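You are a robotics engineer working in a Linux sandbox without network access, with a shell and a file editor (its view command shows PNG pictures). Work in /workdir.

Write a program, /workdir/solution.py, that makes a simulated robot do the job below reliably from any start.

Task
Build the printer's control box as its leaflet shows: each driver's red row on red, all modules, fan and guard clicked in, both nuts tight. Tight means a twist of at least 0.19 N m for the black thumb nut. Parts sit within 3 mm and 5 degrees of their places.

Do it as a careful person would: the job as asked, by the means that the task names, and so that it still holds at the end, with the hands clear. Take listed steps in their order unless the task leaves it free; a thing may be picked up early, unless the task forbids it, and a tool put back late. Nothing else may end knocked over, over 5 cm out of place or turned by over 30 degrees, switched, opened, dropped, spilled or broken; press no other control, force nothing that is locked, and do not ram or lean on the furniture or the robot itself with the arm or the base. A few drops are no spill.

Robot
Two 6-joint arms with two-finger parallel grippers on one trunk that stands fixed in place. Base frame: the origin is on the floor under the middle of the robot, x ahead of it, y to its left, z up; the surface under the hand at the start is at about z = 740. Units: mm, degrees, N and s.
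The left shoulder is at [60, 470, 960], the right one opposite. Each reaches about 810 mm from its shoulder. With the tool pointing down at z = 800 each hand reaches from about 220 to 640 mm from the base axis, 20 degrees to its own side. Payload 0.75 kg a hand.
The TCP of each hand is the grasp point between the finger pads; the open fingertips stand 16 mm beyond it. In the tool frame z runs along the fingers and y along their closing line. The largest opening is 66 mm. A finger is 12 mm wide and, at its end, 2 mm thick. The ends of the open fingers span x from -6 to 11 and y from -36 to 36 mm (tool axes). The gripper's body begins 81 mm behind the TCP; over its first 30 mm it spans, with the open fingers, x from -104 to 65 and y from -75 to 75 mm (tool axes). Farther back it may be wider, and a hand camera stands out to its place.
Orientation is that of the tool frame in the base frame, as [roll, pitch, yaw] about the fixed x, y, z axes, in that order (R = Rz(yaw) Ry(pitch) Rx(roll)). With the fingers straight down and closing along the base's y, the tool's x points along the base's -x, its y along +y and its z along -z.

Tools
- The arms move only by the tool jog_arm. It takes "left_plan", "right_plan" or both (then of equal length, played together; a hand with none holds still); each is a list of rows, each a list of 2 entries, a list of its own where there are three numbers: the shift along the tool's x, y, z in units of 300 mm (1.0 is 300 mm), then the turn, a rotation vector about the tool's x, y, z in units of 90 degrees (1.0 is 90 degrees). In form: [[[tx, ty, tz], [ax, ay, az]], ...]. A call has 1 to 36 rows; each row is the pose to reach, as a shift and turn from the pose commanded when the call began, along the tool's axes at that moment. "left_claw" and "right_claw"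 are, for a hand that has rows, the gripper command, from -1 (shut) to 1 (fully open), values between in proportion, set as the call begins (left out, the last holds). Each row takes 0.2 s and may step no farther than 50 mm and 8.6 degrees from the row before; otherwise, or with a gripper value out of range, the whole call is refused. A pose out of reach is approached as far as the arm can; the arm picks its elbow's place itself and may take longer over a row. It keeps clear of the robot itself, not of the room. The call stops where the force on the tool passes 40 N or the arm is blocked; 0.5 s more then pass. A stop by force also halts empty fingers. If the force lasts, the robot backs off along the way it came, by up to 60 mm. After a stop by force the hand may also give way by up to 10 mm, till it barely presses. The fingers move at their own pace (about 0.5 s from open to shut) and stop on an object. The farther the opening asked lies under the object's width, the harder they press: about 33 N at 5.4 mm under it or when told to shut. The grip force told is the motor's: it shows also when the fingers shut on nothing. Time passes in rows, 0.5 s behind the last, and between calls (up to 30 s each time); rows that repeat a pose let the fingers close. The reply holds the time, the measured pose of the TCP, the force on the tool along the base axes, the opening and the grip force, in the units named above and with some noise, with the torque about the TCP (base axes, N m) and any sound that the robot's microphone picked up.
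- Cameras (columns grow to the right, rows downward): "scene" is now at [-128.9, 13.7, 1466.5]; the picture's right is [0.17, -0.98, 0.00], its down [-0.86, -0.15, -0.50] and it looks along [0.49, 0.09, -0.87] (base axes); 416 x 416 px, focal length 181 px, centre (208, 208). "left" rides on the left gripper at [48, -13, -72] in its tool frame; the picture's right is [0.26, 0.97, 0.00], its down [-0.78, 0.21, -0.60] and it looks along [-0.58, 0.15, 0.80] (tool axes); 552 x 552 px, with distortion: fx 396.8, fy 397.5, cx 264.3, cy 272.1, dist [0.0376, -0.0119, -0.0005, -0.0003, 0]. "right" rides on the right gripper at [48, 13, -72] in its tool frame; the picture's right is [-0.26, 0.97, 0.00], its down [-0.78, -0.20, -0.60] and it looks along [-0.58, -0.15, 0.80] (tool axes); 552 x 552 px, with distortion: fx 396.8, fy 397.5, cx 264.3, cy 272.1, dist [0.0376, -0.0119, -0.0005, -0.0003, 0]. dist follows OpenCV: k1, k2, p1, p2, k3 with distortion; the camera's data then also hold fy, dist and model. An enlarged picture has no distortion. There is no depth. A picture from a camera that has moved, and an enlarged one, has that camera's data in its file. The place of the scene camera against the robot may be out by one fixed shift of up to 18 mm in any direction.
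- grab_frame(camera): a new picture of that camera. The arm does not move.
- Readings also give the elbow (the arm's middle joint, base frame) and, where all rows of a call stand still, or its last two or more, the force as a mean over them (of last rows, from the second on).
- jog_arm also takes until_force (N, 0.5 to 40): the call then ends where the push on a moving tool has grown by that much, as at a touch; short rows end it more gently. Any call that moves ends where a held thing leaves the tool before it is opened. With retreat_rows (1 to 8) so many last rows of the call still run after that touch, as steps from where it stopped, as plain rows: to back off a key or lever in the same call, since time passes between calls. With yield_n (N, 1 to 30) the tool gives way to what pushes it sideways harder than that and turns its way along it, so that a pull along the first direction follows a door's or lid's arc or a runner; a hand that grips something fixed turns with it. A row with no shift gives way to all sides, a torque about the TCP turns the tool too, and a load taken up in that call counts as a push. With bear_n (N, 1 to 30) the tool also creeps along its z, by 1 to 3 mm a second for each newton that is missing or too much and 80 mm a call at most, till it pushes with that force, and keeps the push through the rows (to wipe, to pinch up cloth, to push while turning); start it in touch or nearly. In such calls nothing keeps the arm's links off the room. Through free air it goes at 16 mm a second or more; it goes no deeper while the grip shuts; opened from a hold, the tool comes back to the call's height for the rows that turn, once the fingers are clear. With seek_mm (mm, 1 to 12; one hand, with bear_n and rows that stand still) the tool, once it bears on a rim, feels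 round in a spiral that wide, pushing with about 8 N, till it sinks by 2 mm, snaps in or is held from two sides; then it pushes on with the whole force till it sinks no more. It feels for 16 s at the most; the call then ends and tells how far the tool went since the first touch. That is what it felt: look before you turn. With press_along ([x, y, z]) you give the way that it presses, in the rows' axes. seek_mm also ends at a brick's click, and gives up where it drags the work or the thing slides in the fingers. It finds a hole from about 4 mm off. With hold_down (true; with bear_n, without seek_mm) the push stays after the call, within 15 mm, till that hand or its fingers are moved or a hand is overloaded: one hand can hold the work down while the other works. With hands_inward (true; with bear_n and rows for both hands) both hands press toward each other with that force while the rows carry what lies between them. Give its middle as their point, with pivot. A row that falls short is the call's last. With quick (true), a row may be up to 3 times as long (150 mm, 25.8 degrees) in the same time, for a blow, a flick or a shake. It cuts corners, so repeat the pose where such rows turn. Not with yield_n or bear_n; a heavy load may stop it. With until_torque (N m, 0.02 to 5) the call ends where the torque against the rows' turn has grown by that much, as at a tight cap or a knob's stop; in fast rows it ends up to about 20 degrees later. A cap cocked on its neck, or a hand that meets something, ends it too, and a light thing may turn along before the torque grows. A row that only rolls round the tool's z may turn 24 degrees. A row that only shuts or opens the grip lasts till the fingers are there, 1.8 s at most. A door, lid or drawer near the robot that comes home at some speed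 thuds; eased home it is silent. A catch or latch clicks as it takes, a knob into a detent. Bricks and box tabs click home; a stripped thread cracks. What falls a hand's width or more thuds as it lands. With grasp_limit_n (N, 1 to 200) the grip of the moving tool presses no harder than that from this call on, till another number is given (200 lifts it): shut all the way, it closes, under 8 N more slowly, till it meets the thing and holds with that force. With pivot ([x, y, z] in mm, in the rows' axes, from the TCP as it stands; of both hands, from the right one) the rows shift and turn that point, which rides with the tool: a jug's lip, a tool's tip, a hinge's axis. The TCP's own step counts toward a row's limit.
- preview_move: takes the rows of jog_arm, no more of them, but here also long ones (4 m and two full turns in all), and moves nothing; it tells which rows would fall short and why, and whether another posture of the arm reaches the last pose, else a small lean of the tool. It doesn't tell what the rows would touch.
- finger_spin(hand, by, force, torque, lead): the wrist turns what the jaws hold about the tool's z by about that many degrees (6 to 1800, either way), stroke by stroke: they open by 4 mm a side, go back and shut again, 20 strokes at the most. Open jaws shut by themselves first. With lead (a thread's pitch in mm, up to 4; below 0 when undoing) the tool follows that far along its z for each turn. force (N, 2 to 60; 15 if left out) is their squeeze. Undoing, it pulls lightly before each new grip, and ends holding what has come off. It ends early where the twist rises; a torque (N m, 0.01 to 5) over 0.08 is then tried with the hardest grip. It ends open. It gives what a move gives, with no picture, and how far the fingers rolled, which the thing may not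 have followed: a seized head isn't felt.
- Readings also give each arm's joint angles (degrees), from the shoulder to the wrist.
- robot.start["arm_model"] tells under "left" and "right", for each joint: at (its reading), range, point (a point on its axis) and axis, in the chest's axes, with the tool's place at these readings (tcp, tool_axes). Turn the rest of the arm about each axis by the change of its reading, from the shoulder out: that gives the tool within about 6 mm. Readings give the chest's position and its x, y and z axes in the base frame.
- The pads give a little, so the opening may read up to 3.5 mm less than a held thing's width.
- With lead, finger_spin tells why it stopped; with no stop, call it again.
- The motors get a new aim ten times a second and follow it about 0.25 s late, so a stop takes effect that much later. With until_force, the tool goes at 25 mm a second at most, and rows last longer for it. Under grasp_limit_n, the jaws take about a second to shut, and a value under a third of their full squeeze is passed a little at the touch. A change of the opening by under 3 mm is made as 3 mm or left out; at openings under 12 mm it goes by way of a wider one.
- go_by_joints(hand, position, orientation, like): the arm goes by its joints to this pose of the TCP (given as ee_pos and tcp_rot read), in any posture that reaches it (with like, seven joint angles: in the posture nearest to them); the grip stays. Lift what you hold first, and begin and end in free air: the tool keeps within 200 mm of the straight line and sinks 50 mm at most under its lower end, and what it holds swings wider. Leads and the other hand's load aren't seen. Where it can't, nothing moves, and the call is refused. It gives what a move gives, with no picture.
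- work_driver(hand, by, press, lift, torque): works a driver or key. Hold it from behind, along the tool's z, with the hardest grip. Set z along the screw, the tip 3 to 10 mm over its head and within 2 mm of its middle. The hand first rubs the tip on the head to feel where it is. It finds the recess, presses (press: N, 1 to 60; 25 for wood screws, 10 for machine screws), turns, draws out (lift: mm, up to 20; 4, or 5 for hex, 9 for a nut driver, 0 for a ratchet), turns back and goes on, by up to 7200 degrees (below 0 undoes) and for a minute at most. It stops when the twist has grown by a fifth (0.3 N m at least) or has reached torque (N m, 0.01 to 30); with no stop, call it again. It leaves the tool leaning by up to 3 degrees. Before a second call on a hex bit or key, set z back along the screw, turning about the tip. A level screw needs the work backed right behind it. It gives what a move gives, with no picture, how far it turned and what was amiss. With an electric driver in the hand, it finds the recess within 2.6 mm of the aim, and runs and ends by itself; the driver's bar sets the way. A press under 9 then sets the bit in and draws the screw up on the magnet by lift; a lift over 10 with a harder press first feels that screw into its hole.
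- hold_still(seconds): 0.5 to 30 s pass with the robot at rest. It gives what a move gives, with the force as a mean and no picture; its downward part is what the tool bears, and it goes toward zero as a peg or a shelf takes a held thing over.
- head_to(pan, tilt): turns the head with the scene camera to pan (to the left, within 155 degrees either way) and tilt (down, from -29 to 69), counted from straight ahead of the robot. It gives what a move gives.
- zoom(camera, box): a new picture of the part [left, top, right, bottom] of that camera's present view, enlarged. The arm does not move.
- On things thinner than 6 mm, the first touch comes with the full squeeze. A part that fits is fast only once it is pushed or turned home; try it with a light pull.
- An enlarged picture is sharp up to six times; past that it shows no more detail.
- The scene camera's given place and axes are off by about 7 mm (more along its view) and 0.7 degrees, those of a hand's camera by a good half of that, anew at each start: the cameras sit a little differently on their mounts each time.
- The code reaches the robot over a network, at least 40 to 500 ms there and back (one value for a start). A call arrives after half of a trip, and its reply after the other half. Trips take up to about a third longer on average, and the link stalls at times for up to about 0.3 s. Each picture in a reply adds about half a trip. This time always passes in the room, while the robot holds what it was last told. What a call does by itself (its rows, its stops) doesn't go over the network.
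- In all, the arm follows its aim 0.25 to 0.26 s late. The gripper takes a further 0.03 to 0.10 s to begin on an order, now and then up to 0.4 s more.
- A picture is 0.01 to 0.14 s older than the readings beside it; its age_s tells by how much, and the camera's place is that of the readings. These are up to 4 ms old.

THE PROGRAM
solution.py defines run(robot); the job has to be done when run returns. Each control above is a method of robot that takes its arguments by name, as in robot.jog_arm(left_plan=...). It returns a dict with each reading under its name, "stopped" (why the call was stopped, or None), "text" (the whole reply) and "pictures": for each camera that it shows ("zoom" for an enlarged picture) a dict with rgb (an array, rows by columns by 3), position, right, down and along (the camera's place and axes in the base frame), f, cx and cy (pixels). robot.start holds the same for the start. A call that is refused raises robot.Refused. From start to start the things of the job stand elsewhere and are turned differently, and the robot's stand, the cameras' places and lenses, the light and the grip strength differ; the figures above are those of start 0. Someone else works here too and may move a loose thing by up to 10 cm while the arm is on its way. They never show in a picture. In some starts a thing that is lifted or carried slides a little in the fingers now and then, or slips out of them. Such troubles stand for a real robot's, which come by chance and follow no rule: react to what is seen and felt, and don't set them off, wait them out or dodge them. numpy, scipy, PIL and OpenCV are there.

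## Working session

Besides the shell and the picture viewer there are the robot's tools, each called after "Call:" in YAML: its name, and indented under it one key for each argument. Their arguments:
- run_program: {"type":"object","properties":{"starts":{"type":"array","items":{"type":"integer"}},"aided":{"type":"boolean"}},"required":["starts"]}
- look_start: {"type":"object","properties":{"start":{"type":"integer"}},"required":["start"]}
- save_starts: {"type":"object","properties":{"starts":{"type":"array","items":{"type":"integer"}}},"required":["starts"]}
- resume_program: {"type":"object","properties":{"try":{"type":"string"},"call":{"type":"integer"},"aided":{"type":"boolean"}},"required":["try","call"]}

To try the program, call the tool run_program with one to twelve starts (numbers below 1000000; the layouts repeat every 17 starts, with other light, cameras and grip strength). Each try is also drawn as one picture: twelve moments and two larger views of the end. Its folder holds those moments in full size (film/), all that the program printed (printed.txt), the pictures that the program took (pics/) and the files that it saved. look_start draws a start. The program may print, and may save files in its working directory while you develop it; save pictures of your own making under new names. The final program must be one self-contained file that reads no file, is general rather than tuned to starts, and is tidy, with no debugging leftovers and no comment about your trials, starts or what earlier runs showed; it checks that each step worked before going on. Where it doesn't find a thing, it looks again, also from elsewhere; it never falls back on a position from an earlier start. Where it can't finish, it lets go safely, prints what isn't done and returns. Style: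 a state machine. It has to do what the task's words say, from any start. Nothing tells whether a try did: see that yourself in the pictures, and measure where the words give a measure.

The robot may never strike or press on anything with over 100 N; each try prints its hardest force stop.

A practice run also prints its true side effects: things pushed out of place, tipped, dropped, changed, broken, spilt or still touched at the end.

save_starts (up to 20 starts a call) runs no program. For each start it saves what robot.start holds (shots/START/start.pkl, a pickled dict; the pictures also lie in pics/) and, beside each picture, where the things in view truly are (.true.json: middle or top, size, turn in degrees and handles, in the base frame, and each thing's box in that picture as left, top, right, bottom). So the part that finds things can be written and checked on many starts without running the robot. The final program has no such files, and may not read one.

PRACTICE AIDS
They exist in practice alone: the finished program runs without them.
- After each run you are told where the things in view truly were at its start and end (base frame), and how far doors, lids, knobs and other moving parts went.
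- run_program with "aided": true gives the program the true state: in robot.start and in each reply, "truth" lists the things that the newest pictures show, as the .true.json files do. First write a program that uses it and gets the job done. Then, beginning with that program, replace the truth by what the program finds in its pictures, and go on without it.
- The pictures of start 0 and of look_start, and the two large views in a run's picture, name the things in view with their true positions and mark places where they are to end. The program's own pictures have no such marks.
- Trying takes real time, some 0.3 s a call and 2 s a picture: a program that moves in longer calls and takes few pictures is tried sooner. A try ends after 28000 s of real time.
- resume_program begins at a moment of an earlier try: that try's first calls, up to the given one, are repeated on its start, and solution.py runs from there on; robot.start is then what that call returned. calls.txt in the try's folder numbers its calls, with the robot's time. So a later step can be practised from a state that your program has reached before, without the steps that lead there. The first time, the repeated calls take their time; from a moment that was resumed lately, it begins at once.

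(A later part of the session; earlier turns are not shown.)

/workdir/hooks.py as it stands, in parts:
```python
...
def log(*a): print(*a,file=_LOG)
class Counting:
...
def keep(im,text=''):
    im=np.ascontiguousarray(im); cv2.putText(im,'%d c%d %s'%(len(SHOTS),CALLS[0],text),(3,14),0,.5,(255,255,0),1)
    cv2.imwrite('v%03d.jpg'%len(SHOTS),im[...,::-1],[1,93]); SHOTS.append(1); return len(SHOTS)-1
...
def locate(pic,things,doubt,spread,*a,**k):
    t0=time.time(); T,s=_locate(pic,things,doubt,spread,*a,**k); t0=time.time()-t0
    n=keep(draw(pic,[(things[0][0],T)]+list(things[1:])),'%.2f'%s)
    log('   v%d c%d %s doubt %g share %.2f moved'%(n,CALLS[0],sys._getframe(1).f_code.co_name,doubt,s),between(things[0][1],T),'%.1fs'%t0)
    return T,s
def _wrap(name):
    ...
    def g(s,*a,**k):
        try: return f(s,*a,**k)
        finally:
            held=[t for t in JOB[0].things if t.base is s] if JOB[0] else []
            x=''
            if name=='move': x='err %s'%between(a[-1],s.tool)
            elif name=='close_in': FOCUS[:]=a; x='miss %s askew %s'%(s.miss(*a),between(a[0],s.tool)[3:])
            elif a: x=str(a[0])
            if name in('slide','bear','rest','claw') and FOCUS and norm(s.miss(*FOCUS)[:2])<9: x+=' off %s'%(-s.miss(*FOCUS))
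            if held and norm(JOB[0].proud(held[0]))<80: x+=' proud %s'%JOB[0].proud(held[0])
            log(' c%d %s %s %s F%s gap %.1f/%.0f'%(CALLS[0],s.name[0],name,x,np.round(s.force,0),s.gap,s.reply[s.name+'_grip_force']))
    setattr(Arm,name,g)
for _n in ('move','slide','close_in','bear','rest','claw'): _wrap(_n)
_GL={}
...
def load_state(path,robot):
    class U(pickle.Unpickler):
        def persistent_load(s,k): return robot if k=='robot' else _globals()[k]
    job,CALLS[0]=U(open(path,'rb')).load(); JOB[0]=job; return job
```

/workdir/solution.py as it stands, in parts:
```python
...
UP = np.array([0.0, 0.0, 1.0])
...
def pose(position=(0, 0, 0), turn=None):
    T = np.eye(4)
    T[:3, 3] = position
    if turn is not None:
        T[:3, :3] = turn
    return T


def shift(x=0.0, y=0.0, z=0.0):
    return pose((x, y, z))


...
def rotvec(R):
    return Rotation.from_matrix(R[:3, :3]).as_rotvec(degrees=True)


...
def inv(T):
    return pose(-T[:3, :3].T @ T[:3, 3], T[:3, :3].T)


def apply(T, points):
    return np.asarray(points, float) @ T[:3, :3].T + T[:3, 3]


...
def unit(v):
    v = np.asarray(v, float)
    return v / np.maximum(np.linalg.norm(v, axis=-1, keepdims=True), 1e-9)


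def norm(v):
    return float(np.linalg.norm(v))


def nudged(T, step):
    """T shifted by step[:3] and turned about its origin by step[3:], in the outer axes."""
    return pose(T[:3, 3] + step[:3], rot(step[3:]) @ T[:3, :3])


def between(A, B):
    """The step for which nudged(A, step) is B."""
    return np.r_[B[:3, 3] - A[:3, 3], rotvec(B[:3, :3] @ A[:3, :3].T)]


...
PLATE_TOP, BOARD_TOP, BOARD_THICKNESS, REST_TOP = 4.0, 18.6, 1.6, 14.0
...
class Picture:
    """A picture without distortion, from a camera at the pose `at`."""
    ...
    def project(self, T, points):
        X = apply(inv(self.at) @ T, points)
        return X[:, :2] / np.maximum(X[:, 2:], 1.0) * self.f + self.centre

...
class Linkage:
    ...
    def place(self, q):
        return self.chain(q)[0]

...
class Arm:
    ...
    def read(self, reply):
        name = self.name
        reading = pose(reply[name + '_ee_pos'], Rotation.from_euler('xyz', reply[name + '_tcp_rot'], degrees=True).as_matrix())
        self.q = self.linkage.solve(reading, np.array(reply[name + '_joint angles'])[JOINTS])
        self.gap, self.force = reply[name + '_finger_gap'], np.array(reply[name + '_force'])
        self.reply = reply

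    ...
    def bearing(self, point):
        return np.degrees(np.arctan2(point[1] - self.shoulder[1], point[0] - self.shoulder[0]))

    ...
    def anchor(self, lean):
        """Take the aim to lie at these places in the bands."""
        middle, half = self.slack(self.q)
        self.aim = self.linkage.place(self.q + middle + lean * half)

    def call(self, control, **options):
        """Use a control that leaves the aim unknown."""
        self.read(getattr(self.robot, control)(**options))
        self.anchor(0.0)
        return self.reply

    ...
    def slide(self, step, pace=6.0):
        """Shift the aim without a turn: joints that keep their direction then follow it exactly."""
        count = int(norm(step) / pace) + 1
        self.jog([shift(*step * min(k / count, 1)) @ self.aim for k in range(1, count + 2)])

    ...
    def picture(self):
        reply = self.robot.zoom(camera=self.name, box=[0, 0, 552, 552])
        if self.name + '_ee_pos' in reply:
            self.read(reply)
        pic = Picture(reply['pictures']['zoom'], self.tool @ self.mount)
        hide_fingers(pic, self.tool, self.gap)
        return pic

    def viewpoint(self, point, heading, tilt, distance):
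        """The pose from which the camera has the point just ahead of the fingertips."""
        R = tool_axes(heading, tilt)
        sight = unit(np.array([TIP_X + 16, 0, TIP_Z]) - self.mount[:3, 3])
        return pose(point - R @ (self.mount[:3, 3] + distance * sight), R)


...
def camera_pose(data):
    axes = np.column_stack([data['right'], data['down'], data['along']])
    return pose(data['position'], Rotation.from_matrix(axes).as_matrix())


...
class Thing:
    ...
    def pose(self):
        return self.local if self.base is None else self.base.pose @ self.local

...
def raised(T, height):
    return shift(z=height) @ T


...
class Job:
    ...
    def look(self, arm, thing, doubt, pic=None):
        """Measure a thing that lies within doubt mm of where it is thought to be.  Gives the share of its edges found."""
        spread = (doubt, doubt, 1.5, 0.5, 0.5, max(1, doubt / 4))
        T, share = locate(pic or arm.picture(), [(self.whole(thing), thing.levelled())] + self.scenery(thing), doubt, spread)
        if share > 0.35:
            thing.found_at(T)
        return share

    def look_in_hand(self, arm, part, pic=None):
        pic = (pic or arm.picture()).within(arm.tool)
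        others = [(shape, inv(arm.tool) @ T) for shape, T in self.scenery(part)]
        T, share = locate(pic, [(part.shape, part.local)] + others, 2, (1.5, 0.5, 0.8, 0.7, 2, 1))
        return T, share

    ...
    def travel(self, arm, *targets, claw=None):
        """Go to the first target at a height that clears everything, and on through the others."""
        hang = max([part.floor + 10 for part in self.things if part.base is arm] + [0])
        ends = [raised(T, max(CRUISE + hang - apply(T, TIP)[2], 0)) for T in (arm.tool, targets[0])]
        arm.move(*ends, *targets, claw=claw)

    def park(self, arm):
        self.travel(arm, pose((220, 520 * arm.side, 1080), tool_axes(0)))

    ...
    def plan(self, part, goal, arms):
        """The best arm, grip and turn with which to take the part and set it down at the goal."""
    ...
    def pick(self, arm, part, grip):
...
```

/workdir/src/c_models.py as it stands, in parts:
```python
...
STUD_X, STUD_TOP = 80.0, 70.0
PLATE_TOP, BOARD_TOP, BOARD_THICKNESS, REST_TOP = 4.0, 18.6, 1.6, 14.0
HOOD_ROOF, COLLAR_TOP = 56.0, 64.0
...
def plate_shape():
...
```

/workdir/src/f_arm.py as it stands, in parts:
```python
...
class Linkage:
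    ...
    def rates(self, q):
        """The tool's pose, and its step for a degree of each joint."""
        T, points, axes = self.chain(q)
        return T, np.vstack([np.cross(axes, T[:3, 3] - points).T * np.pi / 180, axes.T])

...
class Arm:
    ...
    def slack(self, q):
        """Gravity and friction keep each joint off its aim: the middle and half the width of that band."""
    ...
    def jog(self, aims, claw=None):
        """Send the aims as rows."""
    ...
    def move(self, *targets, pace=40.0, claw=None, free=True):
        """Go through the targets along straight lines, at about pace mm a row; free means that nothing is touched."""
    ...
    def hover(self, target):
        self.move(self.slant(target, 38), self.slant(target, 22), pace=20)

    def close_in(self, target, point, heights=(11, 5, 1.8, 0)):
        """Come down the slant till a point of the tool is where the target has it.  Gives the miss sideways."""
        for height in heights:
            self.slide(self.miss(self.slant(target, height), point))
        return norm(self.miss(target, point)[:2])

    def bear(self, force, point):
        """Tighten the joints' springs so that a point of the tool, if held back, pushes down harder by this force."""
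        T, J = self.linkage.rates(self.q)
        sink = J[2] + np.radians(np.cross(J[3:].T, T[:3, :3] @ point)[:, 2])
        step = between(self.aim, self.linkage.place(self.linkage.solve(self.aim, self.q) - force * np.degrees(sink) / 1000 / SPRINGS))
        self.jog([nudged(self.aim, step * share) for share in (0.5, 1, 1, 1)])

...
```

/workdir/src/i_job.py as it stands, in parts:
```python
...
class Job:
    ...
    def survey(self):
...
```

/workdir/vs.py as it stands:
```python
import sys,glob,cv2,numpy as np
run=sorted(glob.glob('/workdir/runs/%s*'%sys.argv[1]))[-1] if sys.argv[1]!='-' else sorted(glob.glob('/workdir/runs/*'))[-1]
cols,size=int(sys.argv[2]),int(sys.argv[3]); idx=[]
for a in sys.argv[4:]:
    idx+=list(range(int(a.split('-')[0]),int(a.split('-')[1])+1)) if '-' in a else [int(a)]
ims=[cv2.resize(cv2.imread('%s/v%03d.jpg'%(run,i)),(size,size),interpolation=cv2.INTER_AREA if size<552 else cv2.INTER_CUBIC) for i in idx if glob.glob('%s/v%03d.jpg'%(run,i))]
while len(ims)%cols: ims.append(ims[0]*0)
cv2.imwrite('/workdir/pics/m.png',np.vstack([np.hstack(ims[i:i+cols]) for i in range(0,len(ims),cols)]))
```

```bash
cd /workdir && ./L | tail -n +22 | cut -c1-200
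```

```text
 c91 l close_in miss [-0.04 0.58 -0.69] askew [0.31 0.01 -0.38] proud [0.47 0.16 55.19] F[4 -3 2] gap 15.0/33
 c92 l slide [-0 -0 -5] off [0.88 -1.39 -1.54] proud [1.21 1.05 52.96] F[1 0 4] gap 15.0/33
 c93 l slide [-0 -0 -5] off [1.87 -2.54 -2.53] proud [2.28 2.13 51.97] F[2 -2 8] gap 15.0/33
 c94 l move err [-0.77 0.57 -3.38 0.13 0.17 0.06] proud [1.66 1.25 63.46] F[0 0 -9] gap 15.0/33
 c95 l move err [-0.03 0.33 -0.68 0.26 0.22 -0.12] proud [-1.06 9.56 75.64] F[2 -1 3] gap 15.0/33
 v7 c96 look_in_hand doubt 2 share 0.58 moved [0.19 0.15 -0.56 -0.64 0.1 -0.2] 0.4s
 c97 l slide [-4.88 -0.38 -10.72] off [4.93 -1.34 11.12] proud [0.63 5.25 66.18] F[4 -3 4] gap 15.0/33
 c98 l slide [-2.92 1.14 -6.68] off [0.37 0.31 1.28] proud [-0.63 0.56 56.34] F[5 -5 2] gap 15.0/34
 c99 l slide [0.25 -0.48 -0.04] off [0.16 0.4 1.08] proud [-0.71 0.35 56.14] F[-4 6 1] gap 15.0/34
 c100 l slide [-0.33 -0.57 -1.64] off [0.27 0.11 0.98] proud [-0.42 0.48 56.04] F[-1 3 2] gap 15.0/34
 c100 l close_in miss [-0.44 -0.28 -1.54] askew [0.37 -0.34 -0.08] proud [-0.42 0.48 56.04] F[-1 3 2] gap 15.0/34
 c101 l slide [-0 -0 -5] off [1.73 -1.17 0.24] proud [0.92 1.88 54.74] F[2 -2 2] gap 15.0/32
 c102 l slide [-0 -0 -5] off [2.46 -1.88 -2.09] proud [1.57 2.66 52.41] F[-0 -1 7] gap 15.0/33
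 c103 l move err [-0.32 -0.45 -0.05 -0.09 -0.23 0.09] proud [1.99 2.5 67.53] F[1 -0 -9] gap 15.0/33
 c104 l move err [-0.91 -0.86 -1.05 0.13 -0.01 0.07] proud [0.01 8.81 75.45] F[2 -2 3] gap 15.0/33
 v8 c105 look_in_hand doubt 2 share 0.58 moved [0.1 0.01 -0.06 -0.09 0.13 -0.09] 0.4s
 c106 l slide [-3.91 0.7 -10.02] off [3.4 1.03 7.66] proud [-1.52 3.4 62.21] F[5 -4 2] gap 15.0/33
 c107 l slide [-1.24 -1.15 -2.72] off [2.95 -0.09 6.89] proud [-0.36 3.04 61.45] F[5 -3 3] gap 15.0/33
 c108 l slide [-2.19 -0.01 -5.15] off [0.76 -0.48 2.14] proud [0.2 0.88 56.7] F[3 -4 2] gap 15.0/32
 c109 l slide [-0.79 0.38 -2.2] off [0.26 -0.68 0.74] proud [0.45 0.4 55.31] F[4 -2 3] gap 15.0/33
 c109 l close_in miss [-0.28 0.58 -0.81] askew [0.31 -0.11 -0.1] proud [0.45 0.4 55.31] F[4 -2 3] gap 15.0/33
 c110 l move err [-0.07 0.04 -0.59 0.15 0.14 0.31] proud [0.09 0.25 74.61] F[0 -0 -9] gap 15.0/33
 c111 l move err [-0.95 0.43 -5.17 0.16 0.23 0.01] proud [-1.23 8.56 71.16] F[5 -5 1] gap 15.0/33
 c112 l slide [-3.74 -0.47 -5.67] off [3.87 1.86 6.83] proud [-2.28 3.79 61.32] F[8 -8 1] gap 15.0/33
 c113 l slide [-1.69 -1.89 -1.83] off [2.17 -0.23 6.53] proud [-0.06 2.25 61.03] F[-0 1 0] gap 15.0/33
 c114 l slide [-1.38 0.22 -4.73] off [0.37 -0.96 2.85] proud [0.81 0.51 57.35] F[3 -3 1] gap 15.0/34
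 c115 l slide [-0.37 0.96 -2.85] off [-0.12 -0.67 0.42] proud [0.57 0.01 54.92] F[5 -6 2] gap 15.0/33
 c115 l close_in miss [0.12 0.67 -0.42] askew [0.13 0.22 -0.12] proud [0.57 0.01 54.92] F[5 -6 2] gap 15.0/33
 c116 l slide [-0 -0 -5] off [0.74 -1.48 -0.31] proud [1.31 0.92 54.19] F[-4 5 0] gap 15.0/33
 c117 l slide [-0 -0 -5] off [0.93 -1.7 -2.11] proud [1.52 1.12 52.39] F[1 -0 6] gap 15.0/33
 c118 l move err [0.69 -0.75 0.74 -0.09 -0.23 0.1] proud [2.14 1.99 68.3] F[2 -1 -8] gap 15.0/33
 c119 l move err [-1.21 0.32 -0.76 0.18 0.42 0.04] proud [-1.13 8.23 75.42] F[4 -4 3] gap 15.0/33
 v9 c120 look_in_hand doubt 2 share 0.58 moved [0.06 -0.03 0.09 0.12 0.07 -0.07] 0.4s
 c121 l slide [-3.37 -0.45 -9.84] off [4.19 -0.66 11.49] proud [0.15 4.28 65.9] F[4 -3 3] gap 15.0/33
 c122 l slide [-1.98 0.58 -6.4] off [1.84 -0.5 5.6] proud [0.18 1.92 60.01] F[3 -3 3] gap 15.0/33
 c123 l slide [-1.03 0.43 -3.71] off [1.29 0.09 2.31] proud [-0.36 1.32 56.72] F[3 -3 3] gap 15.0/33
 c124 l slide [-1.26 -0.15 -2.22] off [1.02 -0.37 1.14] proud [0.12 1.08 55.56] F[2 -2 3] gap 15.0/33
 c124 l close_in miss [-0.99 0.31 -1.06] askew [0.01 0.36 -0.06] proud [0.12 1.08 55.56] F[2 -2 3] gap 15.0/33
 c125 l move err [-0.91 -0.86 0.2 0.14 0.04 0.12] proud [0.87 0.23 75.73] F[-0 -0 -9] gap 15.0/32
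 c126 l move err [-0.59 -0.7 -0.37 -0.08 -0.05 0.11] proud [-0.09 9.16 76.15] F[2 -3 3] gap 15.0/32
 c127 l slide [-4.23 0.71 -10.66] off [5.4 0.91 9.92] proud [-1.46 5.39 64.41] F[4 -3 4] gap 15.0/33
 c128 l slide [-3.22 -0.94 -4.92] off [1.63 -0.49 4.54] proud [0.25 1.74 59.04] F[3 -4 3] gap 15.0/33
 c129 l slide [-0.85 0.48 -2.74] off [1.18 -0.9 2.81] proud [0.69 1.32 57.31] F[3 -2 4] gap 15.0/33
 c130 l slide [-1.18 0.9 -2.81] off [-0.66 0.95 -1.64] proud [-0.99 -0.67 52.86] F[5 -5 3] gap 15.0/33
 c130 l close_in miss [0.66 -0.95 1.64] askew [0.18 0.04 -0.07] proud [-0.99 -0.67 52.86] F[5 -5 3] gap 15.0/33
 c131 l move err [1.1 -1.57 3.02 -0.08 -0.22 -0.15] proud [0.58 0.69 76.04] F[6 -8 -7] gap 15.0/32
 c132 l move err [-2.22 0.8 -1.89 0.14 0.37 -0.21] proud [-1.31 7.25 74.33] F[2 -2 3] gap 15.0/33
 c133 l slide [-2.43 -0.65 -8.84] off [5.19 0.26 9.92] proud [-0.8 5.24 64.42] F[3 -2 3] gap 15.0/33
 c134 l slide [-3.01 -0.29 -4.92] off [2.37 -0.86 5.57] proud [0.55 2.5 60.06] F[2 -2 4] gap 15.0/33
 c135 l slide [-1.58 0.85 -3.77] off [0.71 -0.19 1.08] proud [0.02 0.79 55.58] F[3 -3 3] gap 15.0/33
 c136 l slide [-0.71 0.19 -1.08] off [-0.43 -0.04 -0.65] proud [-0.03 -0.36 53.85] F[4 -3 2] gap 15.0/33
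 c136 l close_in miss [0.43 0.04 0.65] askew [0.22 0.46 -0.37] proud [-0.03 -0.36 53.85] F[4 -3 2] gap 15.0/33
```

```bash
cd /workdir && cat > x8.py <<'E'
def run(robot):
    job=load_state('/workdir/runs/020_start4/state_70.pkl',Counting(robot))
    a=job.left; a.clicks=0; a.read(robot.start); a.anchor(0.0)
    T0=a.tool
    def show(): log('t',a.reply['time_s'],between(T0,a.tool),a.force)
    show()
    still=[[[0,0,0],[0,0,0]]]*3
    down=(a.linkage.place(a.q)[:3,:3].T@-UP).tolist()
    a.call('jog_arm',left_plan=still,bear_n=8,seek_mm=4,press_along=down); show()
    a.call('hold_still',seconds=0.5); show()
    pic=a.picture(); keep(pic.rgb.copy())
    for k in range(3):
        a.slide(-6*UP); show()
E
cat src/*.py hooks.py x8.py > solution.py
```

```text
(no output)
```

Call:
resume_program:
  try: "027_start4"
  call: 91

```text
start 4: the program ran to its end; ended at 191 s after 6 calls; force stops 0; side effects: cb board is still touched; picture: runs/028_start4/film.png
truly, at the start (base frame, mm): steel base plate middle [455.0, 71.0, 775.0], turned -95.0 degrees; main board middle [421.0, 303.0, 766.0], turned -89.0 degrees; vented hood middle [665.0, 334.0, 772.0], turned -72.0 degrees; motor driver middle [518.0, -133.0, 761.0], turned -100.0 degrees; motor driver middle [512.0, -172.0, 761.0], turned -100.0 degrees; motor driver middle [505.0, -212.0, 761.0], turned -100.0 degrees; motor driver middle [498.0, -251.0, 761.0], turned -100.0 degrees; motor driver middle [453.0, -243.0, 761.0], turned -100.0 degrees; radio module middle [473.0, -125.0, 757.0], turned -100.0 degrees; heat sink middle [466.0, -164.0, 758.0], turned -100.0 degrees; heater relay middle [459.0, -204.0, 759.0], turned -100.0 degrees; terminal block middle [428.0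, -117.0, 759.0], turned -100.0 degrees; terminal block middle [421.0, -156.0, 759.0], turned -100.0 degrees; red blade fuse middle [414.0, -196.0, 760.0], turned -100.0 degrees; yellow blade fuse middle [407.0, -235.0, 760.0], turned -100.0 degrees; cooling fan middle [639.0, 115.0, 750.0], turned -114.0 degrees
truly, at the end (base frame, mm): steel base plate middle [455.0, 71.0, 775.0], turned -95.0 degrees; main board middle [459.0, 64.0, 823.0], turned -95.0 degrees; vented hood middle [665.0, 334.0, 772.0], turned -72.0 degrees; motor driver middle [505.0, -212.0, 761.0], turned -100.0 degrees; motor driver middle [498.0, -251.0, 761.0], turned -100.0 degrees; motor driver middle [453.0, -243.0, 761.0], turned -100.0 degrees; radio module middle [473.0, -125.0, 757.0], turned -100.0 degrees; heat sink middle [466.0, -164.0, 758.0], turned -100.0 degrees; heater relay middle [459.0, -204.0, 759.0], turned -100.0 degrees; terminal block middle [428.0, -117.0, 759.0], turned -100.0 degrees; terminal block middle [421.0, -156.0, 759.0], turned -100.0 degrees; red blade fuse middle [414.0, -196.0, 760.0], turned -100.0 degrees; yellow blade fuse middle [407.0, -235.0, 760.0], turned -100.0 degrees; black thumb nut middle [596.0, -166.0, 747.0], turned 109.0 degrees; peg strip middle [604.0, -65.0, 750.0], turned -73.0 degrees; board rest middle [421.0, 302.0, 747.0], turned -89.0 degrees
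```

```bash
cd /workdir && ./L | cut -c1-400
```

```text
t 180.5 [0 0 0 0 0 0] [3.1 -4.3 1.7]
 <71 jog_arm> the left tool went since the first touch: [-0.5, -0.9, -5.6] | stopped in row 3 (left hand): it sank and bears again, or is held from two sides; the commanded pose is now the measured one
t 186.1 [0.86 -2.52 -9.13 -0.89 -0.81 -0.15] [-2.8 1.8 4.5]
t 187.2 [1.07 -2.53 -8.74 -0.89 -0.91 -0.14] [-1.6 1 2.4]
 c74 l slide [-0 -0 -6] F[-2 3 8] gap 15.6/33
t 188.5 [1.66 -2.93 -8.57 -1 -1 -0.14] [-1.8 2.9 8.1]
 c75 l slide [-0 -0 -6] F[4 -4 12] gap 15.4/33
t 189.7 [3.25 -5.25 -8.73 -1.54 -1.48 0.08] [3.5 -4.2 11.9]
 c76 l slide [-0 -0 -6] F[3 -4 15] gap 15.9/33
t 190.9 [3.51 -5.97 -10.52 -1.88 -1.84 -0.12] [3.1 -3.8 14.6]
```

```bash
cd /workdir && cat > x8.py <<'E'
def both(job,pic,doubt):
    B,P=job.board,job.plate
    TB=P.pose@shift(0,0,BOARD_TOP+55); TP=P.pose
    sp=(doubt,doubt,doubt,.5,.5,2)
    TB2,s=locate(pic,[(B.shape,TB),(P.shape,TP)],doubt,sp)
    TP=TB2@inv(TB)@TP
    TP,s2=locate(pic,[(P.shape,TP),(B.shape,TB2)],2,(3,3,3,.5,.5,1))
    r=inv(TP@B.seat)@TB2
    ray=unit(apply(inv(TP),pic.at[:3,3])-(0,0,40))
    log('rel',r[:3,3],rotvec(r),'at z=55.2:',r[:3,3]+ray*(55.2-r[2,3])/ray[2])
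def run(robot):
    job=load_state('/workdir/runs/020_start4/state_70.pkl',Counting(robot))
    for a in job.arms: a.clicks=0; a.read(robot.start); a.anchor(0.0)
    a=job.right; P=job.plate
    pt=apply(P.pose,(40,0,40))
    for turn,tilt,dist in ((0,25,330),(-30,25,330),(30,25,330)):
        job.travel(a,a.viewpoint(pt,a.bearing(pt)+turn,tilt,dist))
        both(job,a.picture(),8)
    job.park(a)
    data=job.robot.grab_frame(camera='scene')['pictures']['scene']
    whole=Picture(data,camera_pose(data)); (u,v),=whole.project(P.pose,[(0,0,40)])
    data=job.robot.zoom(camera='scene',box=[int(u-34),int(v-34),int(u+34),int(v+34)])['pictures']['zoom']
    both(job,Picture(data,camera_pose(data)),25)
E
cat src/*.py hooks.py x8.py > solution.py
```

```text
(no output)
```

Call:
resume_program:
  try: "027_start4"
  call: 91

```text
start 4: the program ran to its end; ended at 201 s after 9 calls; force stops 0; side effects: cb board is still touched; picture: runs/029_start4/film.png
truly, at the start (base frame, mm): steel base plate middle [455.0, 71.0, 775.0], turned -95.0 degrees; main board middle [421.0, 303.0, 766.0], turned -89.0 degrees; vented hood middle [665.0, 334.0, 772.0], turned -72.0 degrees; motor driver middle [518.0, -133.0, 761.0], turned -100.0 degrees; motor driver middle [512.0, -172.0, 761.0], turned -100.0 degrees; motor driver middle [505.0, -212.0, 761.0], turned -100.0 degrees; motor driver middle [498.0, -251.0, 761.0], turned -100.0 degrees; motor driver middle [453.0, -243.0, 761.0], turned -100.0 degrees; radio module middle [473.0, -125.0, 757.0], turned -100.0 degrees; heat sink middle [466.0, -164.0, 758.0], turned -100.0 degrees; heater relay middle [459.0, -204.0, 759.0], turned -100.0 degrees; terminal block middle [428.0, -117.0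, 759.0], turned -100.0 degrees; terminal block middle [421.0, -156.0, 759.0], turned -100.0 degrees; red blade fuse middle [414.0, -196.0, 760.0], turned -100.0 degrees; yellow blade fuse middle [407.0, -235.0, 760.0], turned -100.0 degrees; cooling fan middle [639.0, 115.0, 750.0], turned -114.0 degrees
truly, at the end (base frame, mm): steel base plate middle [455.0, 71.0, 775.0], turned -95.0 degrees; main board middle [455.0, 71.0, 822.0], turned -96.0 degrees; vented hood middle [665.0, 334.0, 772.0], turned -72.0 degrees; motor driver middle [505.0, -212.0, 761.0], turned -100.0 degrees; motor driver middle [498.0, -251.0, 761.0], turned -100.0 degrees; motor driver middle [453.0, -243.0, 761.0], turned -100.0 degrees; radio module middle [473.0, -125.0, 757.0], turned -100.0 degrees; heat sink middle [466.0, -164.0, 758.0], turned -100.0 degrees; heater relay middle [459.0, -204.0, 759.0], turned -100.0 degrees; terminal block middle [428.0, -117.0, 759.0], turned -100.0 degrees; terminal block middle [421.0, -156.0, 759.0], turned -100.0 degrees; red blade fuse middle [414.0, -196.0, 760.0], turned -100.0 degrees; yellow blade fuse middle [407.0, -235.0, 760.0], turned -100.0 degrees; cooling fan middle [639.0, 115.0, 750.0], turned -114.0 degrees; fan guard middle [597.0, 30.0, 745.0], turned -88.0 degrees; black thumb nut middle [596.0, -166.0, 747.0], turned 109.0 degrees
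```

```bash
cd /workdir && ./L | cut -c1-400; python vs.py - 2 600 1 3 5 7
```

```text
 c71 r move err [1.96 -0.22 -2.57 -0.23 0.34 -0.05] F[-5 -10 -1] gap 66.0/0
 v0 c72 both doubt 8 share 0.54 moved [-2.22 -2.2 -0.09 0.3 0.03 -0.52] 0.2s
 v1 c72 both doubt 2 share 0.51 moved [1.7 1.94 1.62 -0.38 0.03 0.4] 0.0s
rel [2.56 -1.53 53.37] [-0.01 0.38 -0.4] at z=55.2: [4.25 -2.88 55.2]
 c73 r move err [-0.53 0.3 -1.99 0.02 0.07 0.13] F[-4 -15 -3] gap 66.0/0
 v2 c74 both doubt 8 share 0.53 moved [-2.2 -1.78 -1.06 0.48 0.12 -0.58] 0.2s
 v3 c74 both doubt 2 share 0.56 moved [2.47 0.77 1.86 -0.34 -0.12 0.54] 0.0s
rel [1.4 -2.22 53.14] [-0.14 0.33 -0.55] at z=55.2: [2.31 -4.31 55.2]
 c75 r move err [1.59 0.54 0.46 -0.46 -0.01 0.23] F[-10 -7 -2] gap 66.0/0
 v4 c76 both doubt 8 share 0.64 moved [-1.51 -2.24 -1.54 0.24 -0.22 -0.64] 0.3s
 v5 c76 both doubt 2 share 0.37 moved [0.46 -1.32 2.77 -0.13 -0.06 0.41] 0.0s
rel [-1.11 -0.5 52.23] [-0.07 0.12 -0.41] at z=55.2: [2.32 -1.24 55.2]
 c77 r move err [0.05 -0.5 -0.48 -0.11 1.02 0.35] F[2 1 -5] gap 66.0/0
 <78 grab_frame> taken
 v6 c79 both doubt 25 share 0.45 moved [-8.44 -0.95 11.93 0.45 -0.07 -0.61] 0.3s
 v7 c79 both doubt 2 share 0.63 moved [5.73 1.18 -2.61 -0.07 -0.08 0.45] 0.0s
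rel [1.71 -5.5 57.64] [-0.08 0.06 -0.45] at z=55.2: [1.28 -3.56 55.2]
```

View /workdir/pics/m.png

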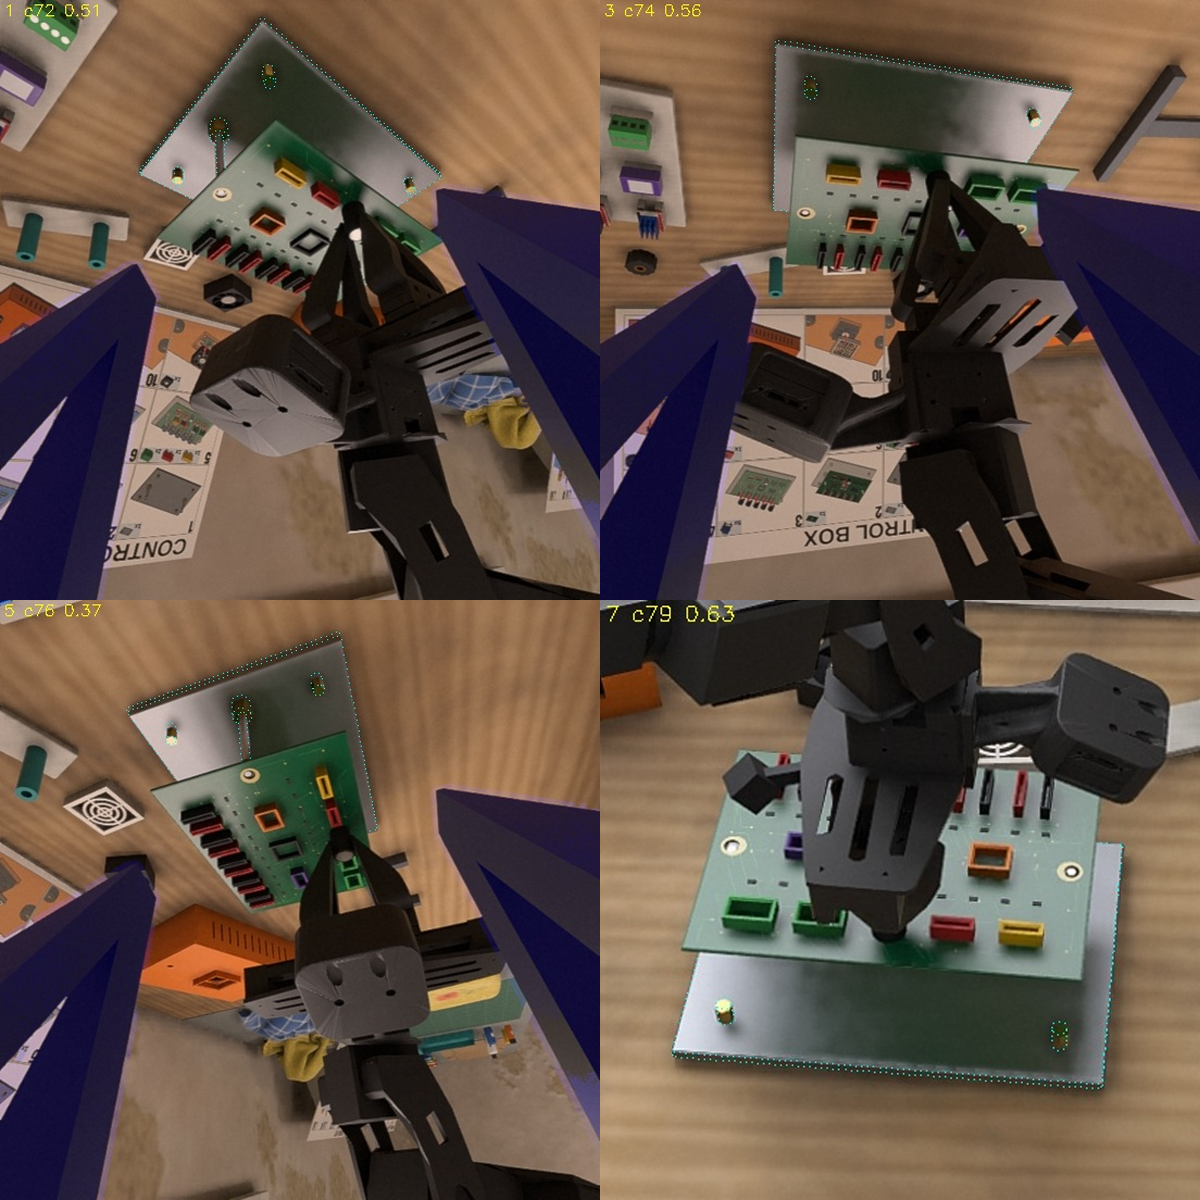

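```bash
cd /workdir && python - <<'E'
import pickle,json,glob
seen={}
for f in glob.glob('runs/00[67]_start*/survey.pkl'):
    d=pickle.load(open(f,'rb'))
    def walk(o):
        if isinstance(o,dict):
            if 'size' in o and ('name' in o or 'thing' in o): seen.setdefault(o.get('name'),o)
            for v in o.values(): walk(v)
        elif isinstance(o,(list,tuple)):
            for v in o: walk(v)
    walk(d)
for k,v in seen.items(): print(k,{a:b for a,b in v.items() if a not in('name','box')})
E
cat par.json | tr -d ' \n' | cut -c1-2500
```

```text
steel base plate {'centre': [450.0, 79.0, 775.0], 'size': [204.0, 148.0, 70.0], 'yaw': -88.0, 'tilt': 0, 'foot_top_z': [740.0, 810.0]}
main board {'centre': [448.0, 350.0, 766.0], 'size': [180.0, 124.0, 24.0], 'yaw': -95.0, 'tilt': 0, 'foot_top_z': [754.0, 778.0]}
vented hood {'centre': [627.0, 304.0, 772.0], 'size': [200.0, 144.0, 64.0], 'yaw': -90.0, 'tilt': 0, 'foot_top_z': [740.0, 804.0]}
spacer sleeve {'centre': [633.0, -17.0, 766.0], 'size': [14.0, 14.0, 40.0], 'yaw': 89.0, 'tilt': 0, 'foot_top_z': [746.0, 786.0]}
motor driver {'centre': [503.0, -100.0, 761.0], 'size': [18.0, 22.0, 22.0], 'yaw': -81.0, 'tilt': 0, 'foot_top_z': [750.0, 772.0]}
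radio module {'centre': [458.0, -107.0, 757.0], 'size': [25.0, 16.0, 17.0], 'yaw': -81.0, 'tilt': 0, 'foot_top_z': [749.0, 766.0]}
heat sink {'centre': [464.0, -147.0, 758.0], 'size': [22.0, 22.0, 17.0], 'yaw': -81.0, 'tilt': 0, 'foot_top_z': [750.0, 767.0]}
heater relay {'centre': [471.0, -186.0, 759.0], 'size': [19.0, 16.0, 21.0], 'yaw': -81.0, 'tilt': 0, 'foot_top_z': [749.0, 770.0]}
terminal block {'centre': [412.0, -115.0, 759.0], 'size': [21.0, 13.0, 21.0], 'yaw': -81.0, 'tilt': 0, 'foot_top_z': [749.0, 770.0]}
red blade fuse {'centre': [426.0, -194.0, 760.0], 'size': [19.0, 5.0, 19.0], 'yaw': -81.0, 'tilt': 0, 'foot_top_z': [750.0, 769.0]}
yellow blade fuse {'centre': [432.0, -233.0, 760.0], 'size': [19.0, 5.0, 19.0], 'yaw': -81.0, 'tilt': 0, 'foot_top_z': [750.0, 769.0]}
cooling fan {'centre': [683.0, 126.0, 750.0], 'size': [40.0, 40.0, 20.0], 'yaw': -98.0, 'tilt': 0, 'foot_top_z': [740.0, 760.0]}
fan guard {'centre': [597.0, 82.0, 745.0], 'size': [45.0, 45.0, 10.0], 'yaw': -94.0, 'tilt': 0, 'foot_top_z': [740.0, 749.0]}
black thumb nut {'centre': [629.0, -216.0, 747.0], 'size': [26.0, 26.0, 14.0], 'yaw': 68.0, 'tilt': 0, 'foot_top_z': [740.0, 754.0]}
poppy pane {'centre': [433.0, -430.0, 792.0], 'size': [82.0, 3.0, 92.0], 'yaw': -90.0, 'tilt': 3, 'foot_top_z': [746.0, 838.0]}
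{"b_t":1.6178657466234345,"b_hx":79.3597080033549,"b_hole":6.406518256779031,"b_ring":12.052784818474969,"b_dp":29.070394527225424,"b_dy":42.17955143060252,"b_do":6.41672627537375,"b_dw":4.521508120799897,"b_dl":22.647924152618785,"b_dh":7.75581783681697,"b_dwall":1.4685323943589996,"b_rx":-42.123198610320806,"b_rw":23.33835111078234,"b_rd":11.324844281359672,"b_rh":6.847747111694814,"b_wall":2.3113927368243825,"b_sw":21.329691610255157,"b_sh":4.858880273172971,"b_ox":42.10157898763905,"b_ow":19.373944429202943,"b_od":15.381085112145291,"b_oh":6.90814279992976,"b_my":0.07185180821476453,"b_fy":-42.01560968201827,"b_t1":-62.15971375118726,"b_t2":-30.08524064602143,"b_tw":22.979922752256098,"b_td":13.333361103316074,"b_th":7.862818347036863,"b_cx":0.9920983680370726,"b_cd":15.945692320769497,"b_ch":22.155357953774452,"b_ct":12.096882124359942,"b_f1":30.074866770525524,"b_f2":61.11871339094006,"b_fw":19.96144362682765,"b_fd":6.76075290012981,"b_fh":8.857009793846192,"h_w":166.66035489888995,"h_d":131.21494414221087,"h_t":8,"h_px":40,"h_py":46.011635161124765,"h_dh":16.608697631935602,"h_rh":15.333297928739448,"h_sh":12.963567719921324,"h_oh":15.57197454819593,"h_th":15.816106249213682,"h_fh":16.98113253210165,"h_dw":5.3708261375011315,"h_dl":23.42322508426564,"h_e":0.6155612596442124,"d_rw":4.293866251057376,"d_rl":22.348387165282357,"d_rh":2.4734380558280873,"d_pw":17.48432908133966,"d_pl":22.38892345612354,"d_pt":1.6222659526399232,"d_sx":7.461302070341407,"d_sw":2.584428496249755,"d_sl":22.094013229091797,"d_hw":11.958650981875119,"d_hl":14.798023966308415,"d_hb":2.7141477695952356,"d_top":15.845169148679044,"d_ft":1.171172767543938,"r_w":24.45856143732446,"r_d":15.465463792126448,"r_top":10.704816462960531,"r_lw":15.356244180721895,"r_ld":11.69233860629235,"s_w":21.956716560151463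,"s_d":21.877084978169357,"s_b":2.989841095503432,"s_top":14.009615126531303,"s_ft":1.1784571158119288,"o_w":18.624790602023005,"o_d":15.060761579093962,"o_top":14.197426549791428,"t_w":20.743985735701116,"t_d":12.832302649654324,"t_top":14.35949395974094,"t_p":5.0046193324146975,"t_s":3.579324904726953,"t_hz":5.092997400937246,"t_hw":3.0486028639060585,"t_hh":4.080534644610791,"t_sy":0.21736347076575008,"f_w":18.690166719950742,"f_d":4.649305869867404,"f_b":10.925374725540019,"f_cw":19.286480593318394,"f_cd":5.90844740674292,"f_top":12.427203074669732,"p_x":80.55436463251684,"k_x":79.9834506315036,"p_t":4.756855079174095,"p_sx":80.47719820151865,"p_sy":53.45113723588786,"p_sd":7
```

```bash
cd /workdir && sed -i 's/PLATE_TOP, BOARD_TOP, BOARD_THICKNESS, REST_TOP = 4.0, 18.6/PLATE_TOP, BOARD_TOP, BOARD_THICKNESS, REST_TOP = 4.0, 19.6/' src/c_models.py && python - <<'E'
s=open('/workdir/src/f_arm.py').read()
s=s.replace('''    def bear(self, force, point):''','''    def wiggle(self, depth, width, twist):
        """Sink by depth while the waist and the wrist stir the fingertips in a widening spiral."""
        J = self.linkage.rates(self.q)[1]
        swing = self.slack(self.q)[1] + np.r_[width / np.linalg.norm(J[:3, :5], axis=0).clip(1), twist]
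        aims = []
        for k in range(1, 29):
            stir = np.array([np.sin(0.9 * k), 0, 0, 0, np.cos(0.9 * k), np.sin(1.3 * k)]) * min(0.4 + k / 30, 1, (28 - k) / 2)
            aims.append(nudged(shift(z=-depth * k / 28) @ self.aim, J @ (swing * stir)))
        self.jog(aims)

    def bear(self, force, point):''')
open('/workdir/src/f_arm.py','w').write(s)
s=open('/workdir/hooks.py').read()
s=s.replace("for _n in ('move','slide',","for _n in ('wiggle','move','slide',").replace("if name in('slide',","if name in('wiggle','slide',")
open('/workdir/hooks.py','w').write(s)
E
cat > x8.py <<'E'
def run(robot):
    job=load_state('/workdir/runs/020_start4/state_70.pkl',Counting(robot))
    for a in job.arms: a.clicks=0
    B=job.board; B.seat=shift(z=BOARD_TOP); B.entry=STUD_TOP-BOARD_TOP+1.6; job.plate.shape=plate_shape()
    arm,grip,turn=job.plan(B,job.plate.pose@B.seat,[job.left])
    job.travel(arm,raised(job.plate.pose@B.seat@grip,100),claw=66); job.look(arm,job.plate,5)
    job.pick(arm,B,grip)
    job.travel(arm,raised(job.plate.pose@B.seat@inv(B.local),100))
    for off in ((0,0),(1,1),(-1,1),(-1,-1),(1,-1),(1.5,0),(0,-1.5),(-1.5,0),(0,1.5)):
        log('== off',off)
        tg=lambda: raised(job.plate.pose@B.seat@shift(*off),B.entry+0.5)@inv(B.local)
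        arm.hover(tg()); B.local=job.look_in_hand(arm,B)[0]
        arm.close_in(tg(),B.local[:3,3])
        arm.wiggle(7,1.3,0.6); arm.slide(-6*UP); job.look_in_hand(arm,B)
        arm.move(raised(arm.tool,22),pace=5)
E
cat src/*.py hooks.py x8.py > solution.py
```

```text
(no output)
```

Call:
resume_program:
  try: "020_start4"
  call: 70

```text
start 4: the program ran to its end; ended at 330 s after 104 calls; force stops 0; side effects: cb board is still touched; picture: runs/030_start4/film.png
truly, at the start (base frame, mm): steel base plate middle [455.0, 71.0, 775.0], turned -95.0 degrees; main board middle [421.0, 303.0, 766.0], turned -89.0 degrees; vented hood middle [665.0, 334.0, 772.0], turned -72.0 degrees; motor driver middle [518.0, -133.0, 761.0], turned -100.0 degrees; motor driver middle [512.0, -172.0, 761.0], turned -100.0 degrees; motor driver middle [505.0, -212.0, 761.0], turned -100.0 degrees; motor driver middle [498.0, -251.0, 761.0], turned -100.0 degrees; motor driver middle [453.0, -243.0, 761.0], turned -100.0 degrees; radio module middle [473.0, -125.0, 757.0], turned -100.0 degrees; heat sink middle [466.0, -164.0, 758.0], turned -100.0 degrees; heater relay middle [459.0, -204.0, 759.0], turned -100.0 degrees; terminal block middle [428.0, -117.0, 759.0], turned -100.0 degrees; terminal block middle [421.0, -156.0, 759.0], turned -100.0 degrees; red blade fuse middle [414.0, -196.0, 760.0], turned -100.0 degrees; yellow blade fuse middle [407.0, -235.0, 760.0], turned -100.0 degrees; cooling fan middle [639.0, 115.0, 750.0], turned -114.0 degrees
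truly, at the end (base frame, mm): steel base plate middle [455.0, 71.0, 775.0], turned -95.0 degrees; main board middle [457.0, 69.0, 841.0], turned -94.0 degrees; vented hood middle [665.0, 334.0, 772.0], turned -72.0 degrees; motor driver middle [498.0, -251.0, 761.0], turned -100.0 degrees; motor driver middle [453.0, -243.0, 761.0], turned -100.0 degrees; radio module middle [473.0, -125.0, 757.0], turned -100.0 degrees; heat sink middle [466.0, -164.0, 758.0], turned -100.0 degrees; heater relay middle [459.0, -204.0, 759.0], turned -100.0 degrees; terminal block middle [428.0, -117.0, 759.0], turned -100.0 degrees; terminal block middle [421.0, -156.0, 759.0], turned -100.0 degrees; red blade fuse middle [414.0, -196.0, 760.0], turned -100.0 degrees; yellow blade fuse middle [407.0, -235.0, 760.0], turned -100.0 degrees; black thumb nut middle [604.0, -228.0, 747.0], turned 58.0 degrees; peg strip middle [604.0, -65.0, 750.0], turned -73.0 degrees; board rest middle [421.0, 302.0, 747.0], turned -89.0 degrees; module holder middle [463.0, -184.0, 748.0], turned -100.0 degrees
```

```bash
cd /workdir && ./L | grep -A2 -E "close_in|==|look_in" | grep -E "close_in|==|look_in|wiggle|-0 -0 -6" | cut -c1-170
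```

```text
 v3 c81 look_in_hand doubt 2 share 0.60 moved [-0.42 0.07 -0.23 -0.2 0.09 -0.11] 0.4s
 v4 c83 look_in_hand doubt 2 share 0.60 moved [-0.41 0.07 -0.23 -0.19 0.09 -0.11] 0.4s
== off (0, 0)
 v5 c86 look_in_hand doubt 2 share 0.57 moved [0.05 -0.01 0.01 0.03 0.01 -0] 0.4s
 c90 l close_in miss [0.09 -0.38 -0.28] askew [0.44 0.41 -0.25] proud [-0.54 -0.08 52.78] F[-6 8 1] gap 15.0/33
 c91 l wiggle 7 off [-0.69 1.37 -7.31] proud [-1.45 -0.76 45.19] F[-11 12 -0] gap 15.0/33
 c92 l slide [-0 -0 -6] off [-0.27 0.52 -10.18] proud [-0.63 -0.28 42.32] F[-2 3 3] gap 15.0/33
 v6 c93 look_in_hand doubt 2 share 0.57 moved [0.01 0.01 0.02 -0.04 0.1 0.01] 0.3s
== off (1, 1)
 v7 c96 look_in_hand doubt 2 share 0.58 moved [0.22 -0.01 0.01 0.01 0.26 -0.2] 0.2s
 c100 l close_in miss [-1.12 0.86 -2.98] askew [-0.05 -0.34 -0.13] proud [1.59 2.22 55.48] F[4 -3 1] gap 15.0/33
 c101 l wiggle 7 off [1.69 -2.7 -1.64] proud [3.4 2.94 50.87] F[9 -9 5] gap 15.0/33
 c102 l slide [-0 -0 -6] off [2.1 -3.28 -2.15] proud [3.95 3.38 50.36] F[1 -4 8] gap 15.0/33
 v8 c103 look_in_hand doubt 2 share 0.55 moved [0.44 0.28 -1.11 -1.23 0.62 -0.35] 0.3s
== off (-1, 1)
 v9 c106 look_in_hand doubt 2 share 0.56 moved [0.5 0.24 -0.94 -1.04 0.49 -0.48] 0.3s
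 c110 l close_in miss [-0.34 -0.46 0.69] askew [0.36 -1.09 0.51] proud [-1.64 1.34 51.81] F[3 -1 4] gap 15.0/33
 c111 l wiggle 7 off [-1.29 -0.27 -8.68] proud [-0.77 -0.23 43.82] F[-4 5 0] gap 15.0/33
 c112 l slide [-0 -0 -6] off [-0.91 -0.39 -12.45] proud [-0.66 0.15 40.05] F[2 0 3] gap 15.0/33
 v10 c113 look_in_hand doubt 2 share 0.57 moved [-0.48 -0.13 0.55 0.53 -1.27 0.12] 0.4s
== off (-1, -1)
 v11 c116 look_in_hand doubt 2 share 0.58 moved [-0.49 -0.15 0.56 0.6 -1.35 0.13] 0.4s
 c120 l close_in miss [-0.52 -0.18 0.21] askew [-1.15 1.04 -0.35] proud [-1.38 -0.46 52.28] F[5 -5 2] gap 15.0/33
 c121 l wiggle 7 off [-0.47 -0.05 -3.74] proud [-1.07 -1.43 48.76] F[-6 7 1] gap 15.0/33
 c122 l slide [-0 -0 -6] off [-0.22 -0.35 -7.84] proud [-0.77 -1.16 44.66] F[-1 1 4] gap 15.0/33
 v12 c123 look_in_hand doubt 2 share 0.59 moved [-0.43 -0 0.02 0.03 -1.34 0.14] 0.3s
== off (1, -1)
 v13 c126 look_in_hand doubt 2 share 0.58 moved [-0.41 -0.01 0.06 0.07 -1.31 0.13] 0.4s
 c130 l close_in miss [-0.07 -0.26 -0.46] askew [-0.86 0.5 -0.28] proud [0.57 -0.92 52.96] F[6 -5 2] gap 15.0/33
 c131 l wiggle 7 off [1.81 -1.5 -1.85] proud [2.19 0.96 50.66] F[7 -8 6] gap 15.0/32
 c132 l slide [-0 -0 -6] off [1.96 -2.53 -2.77] proud [3.22 1.18 49.74] F[2 -2 9] gap 15.2/32
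 v14 c133 look_in_hand doubt 2 share 0.57 moved [1.52 0.35 -1.54 -1.66 1.38 -1.48] 0.2s
== off (1.5, 0)
 v15 c136 look_in_hand doubt 2 share 0.57 moved [1.61 0.12 -0.71 -0.67 1.24 -1.63] 0.3s
 c140 l close_in miss [0.16 -0.37 -1.09] askew [1.3 -0.75 1.17] proud [0.98 -0.15 53.59] F[-3 5 1] gap 15.0/33
 c141 l wiggle 7 off [0.85 -2.32 -1.6] proud [3.59 1.07 50.91] F[-3 2 4] gap 15.0/33
 c142 l slide [-0 -0 -6] off [0.86 -2.58 -1.91] proud [3.84 1.09 50.6] F[1 -3 10] gap 15.0/33
 v16 c143 look_in_hand doubt 2 share 0.59 moved [0.68 0.09 -0.65 -0.75 -0.95 -1.2] 0.4s
== off (0, -1.5)
 v17 c146 look_in_hand doubt 2 share 0.57 moved [0.88 -0.08 -0.06 -0.05 -1.08 -1.49] 0.4s
 c150 l close_in miss [-0.31 0.49 -1.41] askew [-1.13 0.21 1.22] proud [0.29 -1.11 53.91] F[3 -2 4] gap 15.0/33
 c151 l wiggle 7 off [-0.99 -2.08 -6.85] proud [2.01 -2.3 45.65] F[1 0 4] gap 15.0/33
 c152 l slide [-0 -0 -6] off [-1.03 -2.36 -10.76] proud [2.3 -2.31 41.75] F[-0 0 5] gap 15.0/33
 v18 c153 look_in_hand doubt 2 share 0.53 moved [2.61 -0.19 -0.2 0.55 7.77 -1.18] 0.3s
== off (-1.5, 0)
 v19 c156 look_in_hand doubt 2 share 0.53 moved [2.66 -0.19 -0.19 0.56 7.98 -1.2] 0.3s
 c160 l close_in miss [-0.39 -0.35 0.1] askew [7.95 -0.55 1.15] proud [-2.04 0.4 52.4] F[2 -1 3] gap 15.0/33
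 c161 l wiggle 7 off [0.51 -1.58 -2.8] proud [-0.12 0.66 49.71] F[-0 0 6] gap 15.2/33
 c162 l slide [-0 -0 -6] off [0.86 -1.88 -2.93] proud [0.15 1.04 49.57] F[0 -1 13] gap 15.2/34
 v20 c163 look_in_hand doubt 2 share 0.54 moved [0.82 0.08 -1.17 -2.1 -7.81 -3.3] 0.3s
== off (0, 1.5)
 v21 c166 look_in_hand doubt 2 share 0.59 moved [0.99 -0.28 -0.11 -0.69 -7.88 -3.61] 0.4s
 c170 l close_in miss [0.43 -0.66 1.45] askew [-8.18 0.5 3.33] proud [-0.78 1.05 51.05] F[12 -9 -1] gap 15.0/33
 c171 l wiggle 7 off [-0.2 0.06 -3.93] proud [-0.19 1.33 48.56] F[3 -2 -0] gap 15.0/33
 c172 l slide [-0 -0 -6] off [0.11 -0.2 -4.11] proud [0.04 1.66 48.39] F[4 -2 3] gap 15.0/33
 v22 c173 look_in_hand doubt 2 share 0.55 moved [0.21 0.05 0.15 0.86 5.84 1.76] 0.4s
```

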